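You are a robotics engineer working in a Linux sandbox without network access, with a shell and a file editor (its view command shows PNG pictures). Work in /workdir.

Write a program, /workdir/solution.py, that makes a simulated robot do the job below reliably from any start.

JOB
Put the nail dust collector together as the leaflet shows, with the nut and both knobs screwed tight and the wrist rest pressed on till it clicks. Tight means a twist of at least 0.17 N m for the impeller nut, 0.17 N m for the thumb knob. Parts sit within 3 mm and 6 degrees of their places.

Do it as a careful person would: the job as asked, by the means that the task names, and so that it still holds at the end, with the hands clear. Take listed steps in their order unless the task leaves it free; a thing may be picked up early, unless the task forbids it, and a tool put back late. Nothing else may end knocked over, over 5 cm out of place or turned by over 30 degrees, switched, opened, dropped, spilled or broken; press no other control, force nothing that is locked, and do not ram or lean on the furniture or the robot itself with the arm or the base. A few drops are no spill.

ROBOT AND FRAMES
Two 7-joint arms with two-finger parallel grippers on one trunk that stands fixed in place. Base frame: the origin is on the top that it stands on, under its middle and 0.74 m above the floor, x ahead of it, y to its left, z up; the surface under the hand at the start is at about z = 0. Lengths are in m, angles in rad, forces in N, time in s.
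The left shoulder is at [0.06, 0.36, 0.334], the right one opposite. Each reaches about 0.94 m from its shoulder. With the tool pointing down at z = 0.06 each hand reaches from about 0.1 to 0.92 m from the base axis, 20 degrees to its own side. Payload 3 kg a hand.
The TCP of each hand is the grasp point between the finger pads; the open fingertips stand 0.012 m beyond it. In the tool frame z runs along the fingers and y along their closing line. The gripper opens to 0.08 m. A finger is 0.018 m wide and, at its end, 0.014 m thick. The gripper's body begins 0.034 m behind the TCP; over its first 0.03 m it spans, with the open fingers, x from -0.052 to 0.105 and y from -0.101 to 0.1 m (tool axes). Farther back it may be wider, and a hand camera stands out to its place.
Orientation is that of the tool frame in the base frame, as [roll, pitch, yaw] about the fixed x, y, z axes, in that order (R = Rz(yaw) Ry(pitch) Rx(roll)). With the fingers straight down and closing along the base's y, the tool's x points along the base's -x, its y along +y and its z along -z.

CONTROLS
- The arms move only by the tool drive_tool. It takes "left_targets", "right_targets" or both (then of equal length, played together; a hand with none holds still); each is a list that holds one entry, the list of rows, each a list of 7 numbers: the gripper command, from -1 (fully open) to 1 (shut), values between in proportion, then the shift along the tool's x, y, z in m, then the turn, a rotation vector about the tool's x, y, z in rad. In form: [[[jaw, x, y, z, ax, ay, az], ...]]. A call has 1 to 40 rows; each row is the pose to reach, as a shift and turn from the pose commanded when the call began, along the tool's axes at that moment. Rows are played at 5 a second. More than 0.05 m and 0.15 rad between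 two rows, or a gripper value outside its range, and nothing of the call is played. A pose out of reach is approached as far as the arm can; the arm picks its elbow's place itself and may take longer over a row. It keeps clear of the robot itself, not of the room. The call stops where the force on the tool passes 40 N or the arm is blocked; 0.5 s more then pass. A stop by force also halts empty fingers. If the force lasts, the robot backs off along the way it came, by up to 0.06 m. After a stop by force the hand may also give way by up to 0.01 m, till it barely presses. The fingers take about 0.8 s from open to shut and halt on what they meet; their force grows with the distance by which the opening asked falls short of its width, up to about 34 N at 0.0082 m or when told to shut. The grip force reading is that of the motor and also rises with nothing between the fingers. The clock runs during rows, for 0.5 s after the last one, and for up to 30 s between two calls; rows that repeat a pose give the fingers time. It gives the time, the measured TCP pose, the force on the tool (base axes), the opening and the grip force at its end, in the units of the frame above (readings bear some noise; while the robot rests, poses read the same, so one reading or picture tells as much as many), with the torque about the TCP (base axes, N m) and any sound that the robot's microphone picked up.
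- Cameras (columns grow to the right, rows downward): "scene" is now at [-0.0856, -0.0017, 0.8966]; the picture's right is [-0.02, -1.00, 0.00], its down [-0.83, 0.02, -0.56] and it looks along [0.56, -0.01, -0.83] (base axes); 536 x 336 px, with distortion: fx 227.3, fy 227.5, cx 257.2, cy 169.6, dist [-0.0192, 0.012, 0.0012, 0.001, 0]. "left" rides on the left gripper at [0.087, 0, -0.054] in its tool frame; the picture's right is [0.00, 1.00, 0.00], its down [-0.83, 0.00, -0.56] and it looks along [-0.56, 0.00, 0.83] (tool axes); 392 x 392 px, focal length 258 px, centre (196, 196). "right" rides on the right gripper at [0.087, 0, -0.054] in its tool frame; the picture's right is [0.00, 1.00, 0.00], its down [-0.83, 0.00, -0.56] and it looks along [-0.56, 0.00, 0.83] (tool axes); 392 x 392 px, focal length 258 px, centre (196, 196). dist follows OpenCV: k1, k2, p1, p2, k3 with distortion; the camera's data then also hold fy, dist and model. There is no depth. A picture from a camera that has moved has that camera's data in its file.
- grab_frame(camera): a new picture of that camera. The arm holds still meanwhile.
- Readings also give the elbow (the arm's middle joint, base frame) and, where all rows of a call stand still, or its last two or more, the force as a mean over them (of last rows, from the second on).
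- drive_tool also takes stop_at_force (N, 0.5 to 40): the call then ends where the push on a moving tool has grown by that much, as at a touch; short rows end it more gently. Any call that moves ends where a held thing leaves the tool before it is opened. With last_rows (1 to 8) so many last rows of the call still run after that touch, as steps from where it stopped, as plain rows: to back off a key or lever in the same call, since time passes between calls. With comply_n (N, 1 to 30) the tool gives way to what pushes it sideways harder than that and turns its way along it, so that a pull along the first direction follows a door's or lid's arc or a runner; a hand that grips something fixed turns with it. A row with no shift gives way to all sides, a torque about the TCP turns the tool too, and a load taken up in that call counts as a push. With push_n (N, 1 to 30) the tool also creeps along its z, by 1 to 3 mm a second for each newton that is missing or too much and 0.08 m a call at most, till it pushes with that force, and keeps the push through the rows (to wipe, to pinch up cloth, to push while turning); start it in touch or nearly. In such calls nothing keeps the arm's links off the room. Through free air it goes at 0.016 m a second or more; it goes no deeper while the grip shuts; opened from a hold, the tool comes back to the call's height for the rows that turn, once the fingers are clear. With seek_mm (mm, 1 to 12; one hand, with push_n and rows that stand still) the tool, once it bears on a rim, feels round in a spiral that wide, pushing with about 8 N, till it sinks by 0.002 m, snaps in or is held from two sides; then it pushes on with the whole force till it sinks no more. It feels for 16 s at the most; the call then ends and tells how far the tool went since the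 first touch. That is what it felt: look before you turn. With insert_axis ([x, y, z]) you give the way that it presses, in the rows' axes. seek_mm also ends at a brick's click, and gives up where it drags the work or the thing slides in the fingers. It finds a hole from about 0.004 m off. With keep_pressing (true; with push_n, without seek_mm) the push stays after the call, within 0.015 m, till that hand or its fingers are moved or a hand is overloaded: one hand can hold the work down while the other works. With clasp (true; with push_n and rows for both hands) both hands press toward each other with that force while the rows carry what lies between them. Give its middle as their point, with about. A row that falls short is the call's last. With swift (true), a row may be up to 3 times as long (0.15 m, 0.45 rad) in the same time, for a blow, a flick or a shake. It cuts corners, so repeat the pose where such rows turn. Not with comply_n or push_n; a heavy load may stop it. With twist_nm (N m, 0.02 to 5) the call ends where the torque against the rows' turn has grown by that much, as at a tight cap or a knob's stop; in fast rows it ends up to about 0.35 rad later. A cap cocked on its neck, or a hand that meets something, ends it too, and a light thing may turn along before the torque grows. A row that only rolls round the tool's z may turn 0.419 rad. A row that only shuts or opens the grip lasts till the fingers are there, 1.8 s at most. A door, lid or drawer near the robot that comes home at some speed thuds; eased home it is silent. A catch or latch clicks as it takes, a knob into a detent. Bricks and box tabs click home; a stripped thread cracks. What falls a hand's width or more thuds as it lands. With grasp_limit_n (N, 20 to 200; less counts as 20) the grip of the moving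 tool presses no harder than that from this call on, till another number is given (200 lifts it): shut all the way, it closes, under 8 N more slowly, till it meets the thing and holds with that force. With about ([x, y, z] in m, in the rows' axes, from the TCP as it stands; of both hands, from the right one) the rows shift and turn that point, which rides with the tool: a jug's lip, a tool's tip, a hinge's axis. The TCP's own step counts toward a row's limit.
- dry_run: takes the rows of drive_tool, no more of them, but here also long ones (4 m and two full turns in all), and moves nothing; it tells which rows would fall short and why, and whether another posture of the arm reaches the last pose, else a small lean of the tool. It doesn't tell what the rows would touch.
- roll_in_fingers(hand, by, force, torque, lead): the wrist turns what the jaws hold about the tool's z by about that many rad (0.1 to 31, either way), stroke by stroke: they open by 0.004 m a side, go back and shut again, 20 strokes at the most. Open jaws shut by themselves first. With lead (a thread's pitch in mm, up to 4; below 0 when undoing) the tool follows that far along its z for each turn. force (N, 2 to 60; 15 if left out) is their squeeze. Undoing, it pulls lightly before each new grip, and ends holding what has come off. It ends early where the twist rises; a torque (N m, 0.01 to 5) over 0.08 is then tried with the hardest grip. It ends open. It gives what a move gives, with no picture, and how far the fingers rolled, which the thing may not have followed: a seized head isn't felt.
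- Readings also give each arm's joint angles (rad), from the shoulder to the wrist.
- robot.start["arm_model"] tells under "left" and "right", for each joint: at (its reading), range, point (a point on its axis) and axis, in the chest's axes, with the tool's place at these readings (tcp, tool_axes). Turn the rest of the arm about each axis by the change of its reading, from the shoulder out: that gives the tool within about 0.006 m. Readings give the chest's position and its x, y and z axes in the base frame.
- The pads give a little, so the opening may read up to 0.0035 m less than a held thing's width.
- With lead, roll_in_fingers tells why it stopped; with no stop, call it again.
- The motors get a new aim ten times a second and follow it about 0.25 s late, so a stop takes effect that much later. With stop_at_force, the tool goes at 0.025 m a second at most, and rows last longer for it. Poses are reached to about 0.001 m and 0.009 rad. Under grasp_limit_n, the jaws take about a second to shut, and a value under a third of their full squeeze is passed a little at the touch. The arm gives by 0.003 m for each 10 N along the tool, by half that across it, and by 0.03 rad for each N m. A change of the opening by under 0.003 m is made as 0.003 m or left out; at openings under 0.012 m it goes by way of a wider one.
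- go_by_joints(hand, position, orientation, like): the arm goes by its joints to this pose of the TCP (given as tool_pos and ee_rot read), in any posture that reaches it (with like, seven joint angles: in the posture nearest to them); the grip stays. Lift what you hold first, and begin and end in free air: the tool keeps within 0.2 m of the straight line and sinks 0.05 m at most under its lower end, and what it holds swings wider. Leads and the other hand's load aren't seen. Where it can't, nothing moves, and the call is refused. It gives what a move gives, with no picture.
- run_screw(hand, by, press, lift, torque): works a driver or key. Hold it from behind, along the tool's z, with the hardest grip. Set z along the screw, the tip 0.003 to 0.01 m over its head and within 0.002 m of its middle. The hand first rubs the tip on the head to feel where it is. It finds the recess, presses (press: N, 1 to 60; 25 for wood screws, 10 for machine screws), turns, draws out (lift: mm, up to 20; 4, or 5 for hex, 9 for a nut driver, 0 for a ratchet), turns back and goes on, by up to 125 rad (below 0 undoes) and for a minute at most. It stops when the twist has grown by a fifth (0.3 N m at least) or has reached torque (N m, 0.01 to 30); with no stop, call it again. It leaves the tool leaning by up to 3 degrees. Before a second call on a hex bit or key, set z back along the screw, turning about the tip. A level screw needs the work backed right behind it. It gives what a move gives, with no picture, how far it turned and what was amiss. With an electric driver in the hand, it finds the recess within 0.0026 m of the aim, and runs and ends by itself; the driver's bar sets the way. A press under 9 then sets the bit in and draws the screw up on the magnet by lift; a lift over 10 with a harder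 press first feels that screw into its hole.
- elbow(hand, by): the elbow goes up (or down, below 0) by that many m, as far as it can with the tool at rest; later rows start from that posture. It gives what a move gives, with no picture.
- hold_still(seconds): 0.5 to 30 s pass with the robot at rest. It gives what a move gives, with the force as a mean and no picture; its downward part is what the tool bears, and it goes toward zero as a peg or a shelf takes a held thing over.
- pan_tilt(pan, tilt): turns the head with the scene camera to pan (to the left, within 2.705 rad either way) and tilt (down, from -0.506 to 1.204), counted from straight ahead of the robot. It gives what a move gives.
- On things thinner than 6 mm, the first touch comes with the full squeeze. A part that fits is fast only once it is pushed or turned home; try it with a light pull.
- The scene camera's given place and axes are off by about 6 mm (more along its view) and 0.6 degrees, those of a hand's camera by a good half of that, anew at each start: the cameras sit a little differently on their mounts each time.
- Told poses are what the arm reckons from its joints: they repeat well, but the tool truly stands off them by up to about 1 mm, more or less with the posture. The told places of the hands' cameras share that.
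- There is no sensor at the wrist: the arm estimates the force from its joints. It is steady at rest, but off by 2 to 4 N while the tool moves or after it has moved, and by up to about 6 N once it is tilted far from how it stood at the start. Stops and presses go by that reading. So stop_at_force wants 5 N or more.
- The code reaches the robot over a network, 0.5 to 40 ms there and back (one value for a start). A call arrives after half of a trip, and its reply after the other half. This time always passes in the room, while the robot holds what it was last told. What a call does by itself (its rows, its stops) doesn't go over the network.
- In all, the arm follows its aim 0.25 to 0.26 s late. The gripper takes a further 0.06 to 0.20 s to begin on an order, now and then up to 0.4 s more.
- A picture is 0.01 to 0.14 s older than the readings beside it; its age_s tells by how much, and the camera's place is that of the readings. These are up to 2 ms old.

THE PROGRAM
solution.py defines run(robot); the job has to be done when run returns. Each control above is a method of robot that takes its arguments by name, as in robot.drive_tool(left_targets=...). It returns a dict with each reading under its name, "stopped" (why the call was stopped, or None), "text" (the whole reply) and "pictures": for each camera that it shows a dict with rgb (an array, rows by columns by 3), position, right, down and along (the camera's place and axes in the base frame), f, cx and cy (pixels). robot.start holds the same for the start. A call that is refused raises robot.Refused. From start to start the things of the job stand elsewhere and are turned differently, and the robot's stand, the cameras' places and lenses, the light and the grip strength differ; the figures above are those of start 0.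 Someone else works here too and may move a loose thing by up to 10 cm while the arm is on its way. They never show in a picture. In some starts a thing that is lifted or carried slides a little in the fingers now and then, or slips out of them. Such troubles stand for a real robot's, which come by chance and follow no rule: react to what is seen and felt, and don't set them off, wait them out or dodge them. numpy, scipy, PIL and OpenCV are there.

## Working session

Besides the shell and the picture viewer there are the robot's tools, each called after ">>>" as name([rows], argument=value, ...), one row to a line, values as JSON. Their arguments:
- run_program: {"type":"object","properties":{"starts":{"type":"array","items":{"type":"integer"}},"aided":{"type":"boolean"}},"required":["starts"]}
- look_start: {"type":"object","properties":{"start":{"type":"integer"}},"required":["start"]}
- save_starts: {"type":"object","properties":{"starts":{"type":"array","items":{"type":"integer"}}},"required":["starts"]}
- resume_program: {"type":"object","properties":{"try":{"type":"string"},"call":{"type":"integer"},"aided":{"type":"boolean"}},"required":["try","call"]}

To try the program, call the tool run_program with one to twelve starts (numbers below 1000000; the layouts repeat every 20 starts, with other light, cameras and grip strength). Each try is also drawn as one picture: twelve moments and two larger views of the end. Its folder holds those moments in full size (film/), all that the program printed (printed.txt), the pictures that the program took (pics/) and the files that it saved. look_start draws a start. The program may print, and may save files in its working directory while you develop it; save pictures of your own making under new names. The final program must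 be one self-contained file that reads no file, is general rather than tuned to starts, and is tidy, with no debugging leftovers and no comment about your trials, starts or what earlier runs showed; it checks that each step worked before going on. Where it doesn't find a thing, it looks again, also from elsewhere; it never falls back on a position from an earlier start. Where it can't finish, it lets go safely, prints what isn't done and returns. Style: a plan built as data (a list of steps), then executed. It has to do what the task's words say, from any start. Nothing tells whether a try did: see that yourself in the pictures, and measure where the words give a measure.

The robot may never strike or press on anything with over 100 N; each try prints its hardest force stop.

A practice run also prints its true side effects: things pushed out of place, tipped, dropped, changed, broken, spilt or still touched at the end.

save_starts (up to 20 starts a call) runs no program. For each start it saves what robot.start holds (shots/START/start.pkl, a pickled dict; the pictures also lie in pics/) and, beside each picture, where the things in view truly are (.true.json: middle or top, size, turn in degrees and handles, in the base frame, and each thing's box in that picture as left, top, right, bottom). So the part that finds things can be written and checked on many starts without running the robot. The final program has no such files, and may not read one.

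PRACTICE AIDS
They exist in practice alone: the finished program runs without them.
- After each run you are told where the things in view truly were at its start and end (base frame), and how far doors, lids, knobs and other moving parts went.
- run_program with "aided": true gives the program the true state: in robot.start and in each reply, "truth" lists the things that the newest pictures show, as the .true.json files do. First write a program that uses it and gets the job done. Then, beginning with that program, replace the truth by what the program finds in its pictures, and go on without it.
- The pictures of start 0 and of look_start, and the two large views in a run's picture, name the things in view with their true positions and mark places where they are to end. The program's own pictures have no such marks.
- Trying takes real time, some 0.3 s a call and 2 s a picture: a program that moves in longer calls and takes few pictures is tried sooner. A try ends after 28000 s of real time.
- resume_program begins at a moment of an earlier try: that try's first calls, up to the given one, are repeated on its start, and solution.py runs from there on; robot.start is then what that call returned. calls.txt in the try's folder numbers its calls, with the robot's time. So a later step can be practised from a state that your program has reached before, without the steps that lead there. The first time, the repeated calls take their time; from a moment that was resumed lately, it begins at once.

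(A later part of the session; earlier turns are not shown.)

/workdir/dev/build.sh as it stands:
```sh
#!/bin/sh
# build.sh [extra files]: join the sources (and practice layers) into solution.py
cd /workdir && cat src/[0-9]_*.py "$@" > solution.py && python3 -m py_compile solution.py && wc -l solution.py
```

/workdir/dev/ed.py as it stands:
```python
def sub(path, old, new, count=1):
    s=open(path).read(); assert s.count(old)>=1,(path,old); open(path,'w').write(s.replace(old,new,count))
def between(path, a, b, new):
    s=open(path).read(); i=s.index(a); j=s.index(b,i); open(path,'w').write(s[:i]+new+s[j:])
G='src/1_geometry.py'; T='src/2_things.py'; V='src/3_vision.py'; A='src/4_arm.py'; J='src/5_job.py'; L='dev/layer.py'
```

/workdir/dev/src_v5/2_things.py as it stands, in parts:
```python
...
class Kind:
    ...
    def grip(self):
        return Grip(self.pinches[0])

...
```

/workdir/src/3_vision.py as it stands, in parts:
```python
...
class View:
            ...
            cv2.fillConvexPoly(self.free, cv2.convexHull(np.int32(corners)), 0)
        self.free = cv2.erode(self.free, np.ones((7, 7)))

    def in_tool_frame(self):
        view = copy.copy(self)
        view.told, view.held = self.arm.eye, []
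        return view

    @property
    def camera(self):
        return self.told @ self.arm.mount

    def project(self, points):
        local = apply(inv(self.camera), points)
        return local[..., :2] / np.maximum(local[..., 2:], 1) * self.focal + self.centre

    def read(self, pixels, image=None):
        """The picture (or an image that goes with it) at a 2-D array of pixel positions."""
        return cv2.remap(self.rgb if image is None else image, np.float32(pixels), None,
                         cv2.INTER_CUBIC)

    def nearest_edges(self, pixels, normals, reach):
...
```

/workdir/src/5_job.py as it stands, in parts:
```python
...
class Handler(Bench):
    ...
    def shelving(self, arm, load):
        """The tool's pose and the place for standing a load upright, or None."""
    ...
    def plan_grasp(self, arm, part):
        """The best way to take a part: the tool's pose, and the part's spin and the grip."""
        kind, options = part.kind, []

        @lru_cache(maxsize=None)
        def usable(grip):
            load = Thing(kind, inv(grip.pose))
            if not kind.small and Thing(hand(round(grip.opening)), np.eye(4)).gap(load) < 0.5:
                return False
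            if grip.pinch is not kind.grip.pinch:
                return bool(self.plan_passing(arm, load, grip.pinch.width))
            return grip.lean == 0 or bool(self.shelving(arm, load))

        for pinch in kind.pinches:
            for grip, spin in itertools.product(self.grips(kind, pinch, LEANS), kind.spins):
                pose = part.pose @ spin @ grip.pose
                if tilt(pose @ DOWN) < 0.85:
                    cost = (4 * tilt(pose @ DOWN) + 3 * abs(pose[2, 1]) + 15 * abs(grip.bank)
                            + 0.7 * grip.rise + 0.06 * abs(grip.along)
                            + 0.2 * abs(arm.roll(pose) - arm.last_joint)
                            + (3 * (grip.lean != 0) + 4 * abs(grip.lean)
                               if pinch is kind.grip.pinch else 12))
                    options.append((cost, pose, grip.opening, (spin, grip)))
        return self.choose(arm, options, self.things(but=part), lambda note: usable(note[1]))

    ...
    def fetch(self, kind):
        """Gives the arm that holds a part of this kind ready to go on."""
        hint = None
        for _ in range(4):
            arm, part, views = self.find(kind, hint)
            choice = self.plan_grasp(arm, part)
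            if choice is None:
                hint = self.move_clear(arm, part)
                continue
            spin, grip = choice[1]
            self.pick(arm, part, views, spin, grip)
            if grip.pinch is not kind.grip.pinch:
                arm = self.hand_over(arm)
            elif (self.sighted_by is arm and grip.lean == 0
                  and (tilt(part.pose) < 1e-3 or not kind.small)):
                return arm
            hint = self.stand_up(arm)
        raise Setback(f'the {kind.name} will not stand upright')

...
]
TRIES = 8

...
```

```bash
cd /workdir && python3 dev/sm2.py $(ls runs | grep "^02[6-9]\|^03[2356]") 2>/dev/null | grep -o "[a-z]*([^)]*) pick[0-9]*B [^ ]* [^ ]*" | sort | cut -c1-100; echo; python3 dev/sm2.py $(ls runs | grep "^029\|^03[35]") | grep -o "[a-z]*([^)]*) pick ins[0-9]*" | sed 's/(.*ins/ /' | sort | awk '{a[$1]=a[$1]" "$2} END {for (k in a) print k,a[k]}'
```

```text
fil(z-0 t0 s.75) pickB !652<housing is
fil(z-0 t0 s.83) pickB |DROP fil(z66
res(z-0 t0 s.82) pickB |DROP res(z0
res(z-0 t0 s.83) pickB ins11 OK
res(z-1 t0 s.87) pickB ins119 OK
res(z0 t0 s.85) pickB ins73 OK
res(z23 t178 s.86) pick1B hand stand
res(z23 t180 s.81) pick1B hand stand
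res(z3 t2 s.92) pickB |DROP res(z26
res(z3 t3 s.83) pickB |DROP res(z23

kno  10 10 10 11 11 11 11 11 11 11 11 11 11 11 11 11 11 11 11 11 11 11 11 11 11 11 11 11 11 11 11 12 12 12 12 12 12 12 12 12 12 12 12 12 12 14 16 16 17 17 17 17 18 18 18 18 20 22 23 24 24 24 29 30 49 54
nut  10 10 10 10 10 10 10 10 12 12 12 12 12 12 12 12 12 12 12 12 12 12 12 12 12 12 12 12 13 14 16 16 18 19
imp  12 12 12 12 12 12 12 12 12 12 12 12 12 12 12 12 12 12 12 12 12 12 12 12 12 12 13 13 13 13 13 13 14 18
res  11 11 11 11 11 11 11 11 11 11 11 11 11 11 11 11 11 11 12 12 12 12 12 12 12 12 13 13 13 17 22 24
gri  11 12 12 12 12 12 12 12 12 12 12 12 12 12 12 12 12 12 12 12 12 12 12 12 12 12 12 12 12 13 13 13 13 13
fil  12 12 12 12 12 12 12 12 12 12 12 12 12 12 12 12 12 12 12 12 12 12 13 13 13 13 13 13 13 13 13 13 13 14
```

```bash
cd /workdir && export OMP_NUM_THREADS=1 && cat > /tmp/ed6.py <<'EOF'
exec(open('dev/ed.py').read())
sub(T,'''    @property
    def opening(self):''','''    @property
    def straight(self):
        return self.lean == 0 and self.bank == 0

    @property
    def opening(self):''')
sub(J,"return grip.lean == 0 or bool(self.shelving(arm, load))","return grip.straight or bool(self.shelving(arm, load))")
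sub(J,"elif (self.sighted_by is arm and grip.lean == 0","elif (self.sighted_by is arm and grip.straight")
sub(J,"3 * (grip.lean != 0)","3 * (not grip.straight)")
sub(J,"TRIES = 8","TRIES = 12")
EOF
python3 /tmp/ed6.py; awk 'length>100 {print FILENAME":"FNR": "$0}' src/*.py; python3 dev/unused.py; sed -i 's/^_ORDER = .*/_ORDER = [(0, 1), (1, 2), (2, 2), (3, 2), (4, 2), (6, 3)]/' dev/tumble.py; cp -r src dev/src_v6; dev/build.sh dev/layer.py dev/tumble.py
```

```text
never read: ['run', '_']
grey unused {'bright'}
press_home unused {'part'}
1852 solution.py
```

>>> run_program(starts=[144,148,150,151,154,156,158,159], aided=true)

```text
start 144: the program ran to its end; ended at 2751 s after 1686 calls; force stops 0; side effects: fan rest on the floor; picture: runs/037_start144/film.png
truly, at the start (base frame, m): collector housing middle [0.509, -0.025, 0.038], turned 87.0 degrees; fan impeller middle [0.384, -0.314, 0.016], turned 118.0 degrees; pleated filter middle [0.395, 0.378, 0.021], turned -107.0 degrees; top grille middle [0.577, 0.345, 0.021], turned 94.0 degrees; impeller nut middle [0.535, -0.363, 0.014], turned 61.0 degrees; thumb knob middle [0.485, -0.386, 0.014], turned 17.0 degrees; thumb knob middle [0.532, -0.186, 0.02], turned 144.0 degrees; wrist rest middle [0.597, -0.257, 0.017], turned -109.0 degrees; impeller board middle [0.496, -0.268, 0.003], turned 79.0 degrees; filter board middle [0.504, 0.339, 0.003], turned 94.0 degrees
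truly, at the end (base frame, m): collector housing middle [0.509, -0.025, 0.038], turned 87.0 degrees; pleated filter middle [0.488, -0.025, 0.069], turned 87.0 degrees; top grille middle [0.487, -0.025, 0.075], turned -93.0 degrees; impeller nut middle [0.449, -0.301, 0.014], turned -89.0 degrees; thumb knob middle [0.491, 0.3, 0.02], turned -27.0 degrees; thumb knob middle [0.532, -0.186, 0.02], turned 144.0 degrees; filter board middle [0.504, 0.339, 0.003], turned 94.0 degrees; impeller board middle [0.496, -0.268, 0.003], turned 79.0 degrees

start 148: the program ran to its end; ended at 2258 s after 1433 calls; force stops 1, the hardest at 49 N; side effects: none; picture: runs/037_start148/film.png
truly, at the start (base frame, m): collector housing middle [0.428, -0.071, 0.038], turned 102.0 degrees; fan impeller middle [0.346, -0.369, 0.016], turned 6.0 degrees; pleated filter middle [0.372, 0.356, 0.021], turned -56.0 degrees; top grille middle [0.521, 0.246, 0.021], turned 85.0 degrees; impeller nut middle [0.39, -0.223, 0.014], turned 166.0 degrees; thumb knob middle [0.535, -0.18, 0.014], turned -137.0 degrees; thumb knob middle [0.456, -0.341, 0.02], turned 111.0 degrees; wrist rest middle [0.502, -0.35, 0.017], turned 82.0 degrees; filter board middle [0.448, 0.252, 0.003], turned 85.0 degrees; impeller board middle [0.418, -0.323, 0.003], turned 82.0 degrees
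truly, at the end (base frame, m): collector housing middle [0.428, -0.071, 0.038], turned 102.0 degrees; fan impeller middle [0.367, -0.279, 0.016], turned -12.0 degrees; pleated filter middle [0.407, -0.077, 0.069], turned -78.0 degrees; top grille middle [0.406, -0.076, 0.075], turned -78.0 degrees; impeller nut middle [0.391, -0.222, 0.014], turned 171.0 degrees; thumb knob middle [0.448, 0.229, 0.02], turned 27.0 degrees; thumb knob middle [0.377, -0.074, 0.089], turned 94.0 degrees; wrist rest middle [0.428, -0.421, 0.017], turned 135.0 degrees; impeller board middle [0.418, -0.323, 0.003], turned 82.0 degrees; filter board middle [0.448, 0.252, 0.003], turned 85.0 degrees
while letting go: there is no clear way for the left arm
while letting go: there is no clear way for the left arm

start 150: the program ran to its end; ended at 2904 s after 1859 calls; force stops 3, the hardest at 60 N; side effects: none; picture: runs/037_start150/film.png
truly, at the start (base frame, m): collector housing middle [0.453, 0.034, 0.038], turned 78.0 degrees; fan impeller middle [0.321, -0.321, 0.016], turned -60.0 degrees; pleated filter middle [0.356, 0.405, 0.021], turned -81.0 degrees; top grille middle [0.52, 0.431, 0.021], turned -91.0 degrees; impeller nut middle [0.529, -0.179, 0.014], turned 171.0 degrees; thumb knob middle [0.425, -0.115, 0.014], turned 118.0 degrees; thumb knob middle [0.33, -0.134, 0.014], turned -122.0 degrees; wrist rest middle [0.501, -0.333, 0.017], turned 113.0 degrees; impeller board middle [0.442, -0.238, 0.003], turned 82.0 degrees; filter board middle [0.451, 0.355, 0.003], turned 91.0 degrees; dust collector leaflet middle [0.177, -0.024, 0.133], turned 86.0 degrees
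truly, at the end (base frame, m): collector housing middle [0.453, 0.034, 0.038], turned 78.0 degrees; fan impeller middle [0.393, -0.216, 0.016], turned 80.0 degrees; pleated filter middle [0.431, 0.038, 0.069], turned 78.0 degrees; top grille middle [0.431, 0.038, 0.075], turned 79.0 degrees; impeller nut middle [0.463, 0.245, 0.008], turned -171.0 degrees; thumb knob middle [0.425, -0.115, 0.014], turned 118.0 degrees; thumb knob middle [0.471, 0.384, 0.02], turned -169.0 degrees; wrist rest middle [0.523, 0.02, 0.071], turned -102.0 degrees; filter board middle [0.451, 0.357, 0.003], turned 91.0 degrees; impeller board middle [0.442, -0.238, 0.003], turned 82.0 degrees
while letting go: the left arm was stopped: stopped in row 2 (left hand): the force on the tool passed its limit at 40 N (the readings are from after the stop); the commanded pose is now the measured one

start 151: the program ran to its end; ended at 3112 s after 1857 calls; force stops 0; side effects: none; picture: runs/037_start151/film.png
truly, at the start (base frame, m): collector housing middle [0.46, 0.01, 0.038], turned 90.0 degrees; fan impeller middle [0.459, -0.387, 0.016], turned 125.0 degrees; pleated filter middle [0.416, 0.301, 0.021], turned 95.0 degrees; top grille middle [0.581, 0.377, 0.02], turned 9.0 degrees; impeller nut middle [0.508, -0.262, 0.014], turned -57.0 degrees; thumb knob middle [0.498, -0.209, 0.02], turned -31.0 degrees; thumb knob middle [0.589, -0.243, 0.02], turned 119.0 degrees; wrist rest middle [0.398, -0.216, 0.016], turned 119.0 degrees; filter board middle [0.494, 0.307, 0.003], turned 95.0 degrees; impeller board middle [0.533, -0.289, 0.003], turned 101.0 degrees; dust collector leaflet middle [0.198, -0.004, 0.133], turned 99.0 degrees
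truly, at the end (base frame, m): collector housing middle [0.46, 0.01, 0.038], turned 90.0 degrees; pleated filter middle [0.438, 0.01, 0.069], turned 89.0 degrees; top grille middle [0.437, 0.009, 0.075], turned 90.0 degrees; impeller nut middle [0.502, -0.34, 0.014], turned -114.0 degrees; thumb knob middle [0.498, 0.284, 0.02], turned -162.0 degrees; thumb knob middle [0.521, -0.205, 0.018], turned -11.0 degrees; wrist rest middle [0.532, 0.01, 0.071], turned 90.0 degrees; filter board middle [0.493, 0.31, 0.003], turned 94.0 degrees; impeller board middle [0.533, -0.289, 0.003], turned 101.0 degrees

start 154: the program ran to its end; ended at 3434 s after 2066 calls; force stops 0; side effects: fan rest is still touched; picture: runs/037_start154/film.png
truly, at the start (base frame, m): collector housing middle [0.538, -0.067, 0.038], turned 84.0 degrees; fan impeller middle [0.526, -0.44, 0.016], turned -152.0 degrees; pleated filter middle [0.462, 0.287, 0.021], turned 85.0 degrees; top grille middle [0.612, 0.273, 0.021], turned 85.0 degrees; impeller nut middle [0.476, -0.283, 0.014], turned -134.0 degrees; thumb knob middle [0.567, -0.202, 0.014], turned 160.0 degrees; thumb knob middle [0.471, -0.211, 0.014], turned 169.0 degrees; wrist rest middle [0.617, -0.349, 0.017], turned 92.0 degrees; impeller board middle [0.529, -0.337, 0.003], turned 92.0 degrees; filter board middle [0.539, 0.28, 0.003], turned 85.0 degrees; dust collector leaflet middle [0.242, 0.051, 0.133], turned 99.0 degrees
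truly, at the end (base frame, m): collector housing middle [0.538, -0.067, 0.038], turned 84.0 degrees; pleated filter middle [0.517, -0.065, 0.069], turned 84.0 degrees; top grille middle [0.517, -0.065, 0.075], turned -96.0 degrees; impeller nut middle [0.515, -0.17, 0.008], turned -74.0 degrees; thumb knob middle [0.526, 0.217, 0.02], turned 161.0 degrees; thumb knob middle [0.538, -0.016, 0.087], turned 84.0 degrees; wrist rest middle [0.47, 0.471, 0.31], turned 0.0 degrees; impeller board middle [0.529, -0.337, 0.003], turned 92.0 degrees; filter board middle [0.539, 0.28, 0.003], turned 85.0 degrees
while letting go: the knob slipped out of the fingers
while letting go: there is no room to stand the wrist rest up
while letting go: there is no room to stand the wrist rest up
while letting go: there is no room to stand the wrist rest up
while letting go: there is no room to stand the wrist rest up
while letting go: there is no room to stand the wrist rest up
while letting go: there is no room to stand the wrist rest up
while letting go: there is no room to stand the wrist rest up
while letting go: there is no room to stand the wrist rest up

start 156: the program ran to its end; ended at 2409 s after 1533 calls; force stops 0; side effects: none; picture: runs/037_start156/film.png
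truly, at the start (base frame, m): collector housing middle [0.549, 0.041, 0.038], turned 97.0 degrees; fan impeller middle [0.498, -0.338, 0.015], turned -108.0 degrees; pleated filter middle [0.463, 0.346, 0.021], turned 90.0 degrees; top grille middle [0.658, 0.423, 0.02], turned 27.0 degrees; impeller nut middle [0.472, -0.142, 0.014], turned -170.0 degrees; thumb knob middle [0.643, -0.102, 0.014], turned 168.0 degrees; thumb knob middle [0.585, -0.298, 0.02], turned -158.0 degrees; wrist rest middle [0.61, -0.224, 0.017], turned -8.0 degrees; impeller board middle [0.548, -0.228, 0.003], turned 89.0 degrees; filter board middle [0.541, 0.346, 0.003], turned 90.0 degrees; dust collector leaflet middle [0.233, -0.005, 0.133], turned 79.0 degrees
truly, at the end (base frame, m): collector housing middle [0.549, 0.04, 0.038], turned 97.0 degrees; pleated filter middle [0.526, 0.038, 0.069], turned -83.0 degrees; top grille middle [0.527, 0.037, 0.075], turned -83.0 degrees; impeller nut middle [0.468, -0.308, 0.014], turned 62.0 degrees; thumb knob middle [0.652, -0.119, 0.014], turned 134.0 degrees; thumb knob middle [0.469, -0.183, 0.02], turned 98.0 degrees; wrist rest middle [0.62, 0.049, 0.071], turned -83.0 degrees; filter board middle [0.541, 0.348, 0.003], turned 90.0 degrees; impeller board middle [0.548, -0.228, 0.003], turned 89.0 degrees
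while letting go: the right arm fell short of its goal

start 158: the program ran to its end; ended at 3005 s after 1956 calls; force stops 0; side effects: none; picture: runs/037_start158/film.png
truly, at the start (base frame, m): collector housing middle [0.48, -0.109, 0.038], turned 85.0 degrees; fan impeller middle [0.474, -0.472, 0.016], turned 61.0 degrees; pleated filter middle [0.458, 0.295, 0.021], turned -163.0 degrees; top grille middle [0.638, 0.221, 0.021], turned 87.0 degrees; impeller nut middle [0.572, -0.362, 0.014], turned -157.0 degrees; thumb knob middle [0.605, -0.285, 0.02], turned -159.0 degrees; thumb knob middle [0.525, -0.251, 0.014], turned -122.0 degrees; wrist rest middle [0.627, -0.485, 0.016], turned 52.0 degrees; filter board middle [0.565, 0.225, 0.003], turned 87.0 degrees; impeller board middle [0.548, -0.387, 0.003], turned 98.0 degrees; dust collector leaflet middle [0.239, -0.072, 0.133], turned 85.0 degrees
truly, at the end (base frame, m): collector housing middle [0.48, -0.109, 0.038], turned 85.0 degrees; pleated filter middle [0.458, -0.107, 0.069], turned -95.0 degrees; top grille middle [0.457, -0.107, 0.075], turned -95.0 degrees; impeller nut middle [0.499, -0.384, 0.014], turned -58.0 degrees; thumb knob middle [0.613, -0.355, 0.018], turned 143.0 degrees; thumb knob middle [0.519, 0.192, 0.02], turned 147.0 degrees; wrist rest middle [0.551, -0.115, 0.071], turned 85.0 degrees; impeller board middle [0.551, -0.388, 0.003], turned 98.0 degrees; filter board middle [0.565, 0.225, 0.003], turned 87.0 degrees

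start 159: the program ran to its end; ended at 3079 s after 1948 calls; force stops 0; side effects: none; picture: runs/037_start159/film.png
truly, at the start (base frame, m): collector housing middle [0.453, -0.017, 0.038], turned 77.0 degrees; fan impeller middle [0.423, -0.347, 0.016], turned -179.0 degrees; pleated filter middle [0.429, 0.391, 0.021], turned 9.0 degrees; top grille middle [0.585, 0.31, 0.021], turned 82.0 degrees; impeller nut middle [0.402, -0.258, 0.012], turned -178.0 degrees; thumb knob middle [0.432, -0.135, 0.014], turned 104.0 degrees; thumb knob middle [0.502, -0.381, 0.02], turned 169.0 degrees; wrist rest middle [0.536, -0.246, 0.017], turned -91.0 degrees; impeller board middle [0.52, -0.283, 0.003], turned 96.0 degrees; filter board middle [0.512, 0.321, 0.003], turned 82.0 degrees
truly, at the end (base frame, m): collector housing middle [0.452, -0.016, 0.038], turned 76.0 degrees; pleated filter middle [0.43, -0.011, 0.069], turned -103.0 degrees; top grille middle [0.431, -0.011, 0.075], turned 76.0 degrees; impeller nut middle [0.486, 0.167, 0.008], turned -166.0 degrees; thumb knob middle [0.455, 0.308, 0.02], turned 0.0 degrees; thumb knob middle [0.502, -0.382, 0.02], turned 169.0 degrees; wrist rest middle [0.314, -0.423, 0.011], turned -107.0 degrees; filter board middle [0.512, 0.321, 0.003], turned 82.0 degrees; impeller board middle [0.52, -0.283, 0.003], turned 96.0 degrees
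while letting go: there is no clear way for the left arm
while letting go: there is no clear way for the left arm
```

```bash
cd /workdir && python3 dev/sm2.py $(ls runs | grep ^037) | sed 's/ s\.[0-9]*)/)/g; s/\( none\)\{4,\}/ none*/g' | grep -v "^ *[0-9]* \(impe\|filt\|gril\) fitted :[^!]*$" | cut -c1-520
```

```text
== 037_start144
  475 nut held :  nut(z6 t0) pick |DROP nut(z-0 t0) move nut(z6 t0) pick |DROP none nut(z21 t179) pick1 hand stand nut(z6 t0) pick
 1012 gril fitted :  gri(z6 t0) !823<fingers met something on their way to th> gri(z6 t0) pick |DROP gri(z33 t22) pick |DROP gri(z38 t38) pick ins12 OK
 1316 knob held :  kno(z0 t0) pick |DROP none none none kno(z76 t48) pickL45 stand kno(z6 t0) pick |DROP kno(z27 t180) pick1L30 hand stand kno(z6 t0) pick
 1684 wris FAILED :  res(z6 t0) pick |DROP none none none !1495<wrist rest is not to be found> none* !1680<wrist rest is not to be found>
== 037_start148
  303 impe FAILED :  imp(z5 t0) pick |DROP imp(z27 t173) move drag !188<right arm was stopped: stopped in row 6 > imp(z27 t173) move drag imp(z27 t175) move drag imp(z26 t180) move drag !298<there is no room to grip impeller>
  413 nut FAILED :  nut(z6 t0) !350<fingers met something on their way to th> nut(z6 t0) !407<fingers met something on their way to th>
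 1110 knob held :  kno(z6 t0) pick |DROP none* kno(z27 t179) pick1L15 hand stand kno(z6 t0) pick |DROP kno(z-0 t0) pick
 1430 wris FAILED :  res(z6 t0) pick |DROP res(z63 t13) pick |DROP res(z61 t13) pick |DROP res(z42 t29) !1332<wrist rest is not where it was> res(z18 t90) pick3L-15 hand stand !1409<there is no clear way for left arm> !1413<there is no clear way for left arm> !1416<there is no clear way for left arm>
== 037_start150
  186 impe FAILED :  imp(z5 t7) !97<impeller is not where it was> imp(z0 t0) pickL15 stand imp(z6 t0) !slip@182
  564 nut held :  nut(z5 t0) pick |DROP nut(z15 t179) pick1L15 hand stand nut(z6 t0) pick |DROP nut(z0 t0) move !slip@451 nut(z0 t0) pickL-15 stand nut(z-1 t0) pick
 1348 knob held :  kno(z-0 t0) pick |DROP kno(z27 t179) pick1L30 hand stand kno(z6 t0) pick |DROP kno(z12 t89) move kno(z18 t90) pickL-60 stand kno(z60 t0) pick
 1855 wris fitted :  !1355<left arm was stopped: stopped in row 2 (> res(z6 t0) pick |DROP res(z-0 t0) !1472<fingers did not close on wrist rest > res(z-0 t0) pickL30 stand res(z6 t0) pick |DROP res(z36 t33) pick |DROP res(z17 t90) !slip@1712 res(z17 t90) pick2B hand stand res(z5 t0) pick ins11 OK
== 037_start151
  818 nut held :  nut(z6 t0) pick |DROP none* kno(z6 t0) kno(z6 t0) kno(z32 t0) none kno(z31 t0) none none none kno(z6 t42) nut(z18 t88) move drag !553<there is no room to grip nut> none* nut(z60 t0) pick |DROP none nut(z60 t0) pick
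 1471 knob held :  kno(z6 t0) pick |DROP none kno(z6 t0) pick |DROP none none kno(z13 t89) move kno(z18 t90) pickL-60 stand kno(z60 t0) pick
 1853 wris fitted :  res(z5 t6) pick |DROP res(z23 t178) pick1L-15 hand stand res(z6 t0) pick |DROP res(z-0 t0) pickB stand res(z6 t0) pick |DROP res(z35 t24) pick ins13 OK
== 037_start154
  795 nut FAILED :  nut(z6 t0) pick |DROP nut(z-0 t0) pickL-15 stand nut(z6 t0) pick |DROP none kno(z-0 t0) nut(z-0 t0) move drag nut(z-0 t0) move drag none nut(z-0 t0) move drag none nut(z-0 t0) move drag !631<nut will not stand upright> none kno(z-0 t0) nut(z-0 t0) move drag nut(z-0 t0) move drag nut(z-0 t0) move drag none nut(z-0 t0) move drag !791<nut will not stand upright>
 1066 filt fitted :  fil(z6 t0) pick |DROP fil(z-0 t0) pick |DROP fil(z-1 t0) pick !slip@958 fil(z-1 t0) pick ins12 OK
 1385 gril fitted :  gri(z5 t0) pick |DROP none gri(z40 t27) pick |DROP gri(z41 t30) !slip@1277 gri(z40 t28) pick ins13 OK
 1793 knob held :  kno(z-0 t0) pick |DROP kno(z-0 t0) pick !slip@1499 none kno(z27 t180) pick1 hand stand kno(z5 t0) pick |DROP kno(z33 t180) pick1 hand stand !slip@1740 kno(z6 t0) pick
 2061 wris FAILED :  !slip@1797 res(z6 t0) pick |DROP res(z-0 t0) pickL15B stand res(z6 t0) pick |DROP res(z52 t42) !1983<wrist rest is not where it was> res(z25 t177) pick1L-15 hand stand !2056<there is no room to stand wrist rest up> stand !2057<there is no room to stand wrist rest up> stand !2057<there is no room to stand wrist rest up> stand !2059<there is no room to stand wrist rest up> stand !2061<there is no room to stand wrist rest up>
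       stand !2062<there is no room to stand wrist rest up> stand !2062<there is no room to stand wrist rest up> stand !2064<there is no room to stand wrist rest up> stand !2066<there is no room to stand wrist rest up>
== 037_start156
  495 nut held :  nut(z6 t0) pick |DROP nut(z-0 t0) pickL30 stand !slip@300 nut(z0 t0) pick |DROP none* nut(z60 t0) pick
  774 filt fitted :  fil(z6 t0) pick |DROP fil(z2 t2) !slip@612 fil(z2 t2) pickB stand fil(z6 t0) pick |DROP fil(z-0 t0) pick ins12 OK
 1150 knob held :  kno(z6 t0) pick |DROP kno(z6 t0) pick |DROP kno(z0 t0) pickL30 stand kno(z6 t0) pick
 1529 wris fitted :  res(z6 t0) pick |DROP res(z18 t90) pick3B hand stand res(z6 t0) pick |DROP res(z6 t4) pick |DROP res(z29 t179) pick1 hand stand res(z6 t0) pick ins11 OK
== 037_start158
  276 impe fitted :  imp(z6 t0) pick |DROP imp(z41 t69) pickL-30 stand !161<there is no room to stand impeller up> imp(z-0 t0) pickL30 stand imp(z6 t0) pick ins12 OK
  601 nut held :  nut(z6 t0) !323<nut is not where it was> nut(z6 t0) pick |DROP none nut(z-1 t0) pickL-15 stand nut(z6 t0) pick |DROP none nut(z-0 t0) pickL30 stand nut(z-0 t0) pick
 1400 knob held :  kno(z6 t0) pick |DROP none kno(z12 t91) pickL90 stand kno(z61 t0) pick |DROP kno(z60 t0) pick
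 1953 wris fitted :  res(z5 t5) pick |DROP res(z26 t178) !slip@1569 res(z26 t178) pick1L15 hand stand res(z4 t4) pick |DROP res(z69 t36) pickB stand res(z4 t4) pick |DROP res(z33 t30) pick ins24 OK
== 037_start159
  517 nut held :  nut(z5 t35) pickL30 stand nut(z6 t0) pick |DROP none kno(z27 t180) none nut(z15 t179) pick1 hand stand nut(z-0 t0) pick |DROP nut(z-0 t0) pickL30 stand nut(z-0 t0) pick
 1412 knob held :  kno(z27 t180) move kno(z33 t180) pick1 hand stand kno(z6 t0) pick |DROP kno(z-1 t0) pickL30 stand !slip@1212 kno(z18 t89) pickL90 stand kno(z59 t0) pick |DROP kno(z60 t0) pick
 1946 wris FAILED :  res(z6 t0) pick |DROP res(z17 t90) pick2L15B hand stand res(z28 t178) pick1 hand stand res(z5 t0) pick |DROP res(z-1 t0) pickL15 stand res(z3 t6) pick |DROP none* res(z21 t84) pick3L-15 hand stand !1878<there is no clear way for left arm> !1882<there is no clear way for left arm> !1885<there is no clear way for left arm> res(z-0 t0) !1940<wrist rest is not where it was>
```

```bash
cd /workdir && ls && wc -l src/* && cat dev/build.sh && ls runs | tail -20
```

```text
__pycache__
dev
pics
runs
shots
solution.py
src
start0
sv
  172 src/1_geometry.py
  226 src/2_things.py
  307 src/3_vision.py
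  213 src/4_arm.py
  764 src/5_job.py
 1682 total
#!/bin/sh
# build.sh [extra files]: join the sources (and practice layers) into solution.py
cd /workdir && cat src/[0-9]_*.py "$@" > solution.py && python3 -m py_compile solution.py && wc -l solution.py
034_start118
035_start120
035_start123
035_start125
035_start128
035_start130
035_start132
035_start135
035_start137
035_start139
035_start143
036_start120
037_start144
037_start148
037_start150
037_start151
037_start154
037_start156
037_start158
037_start159
```

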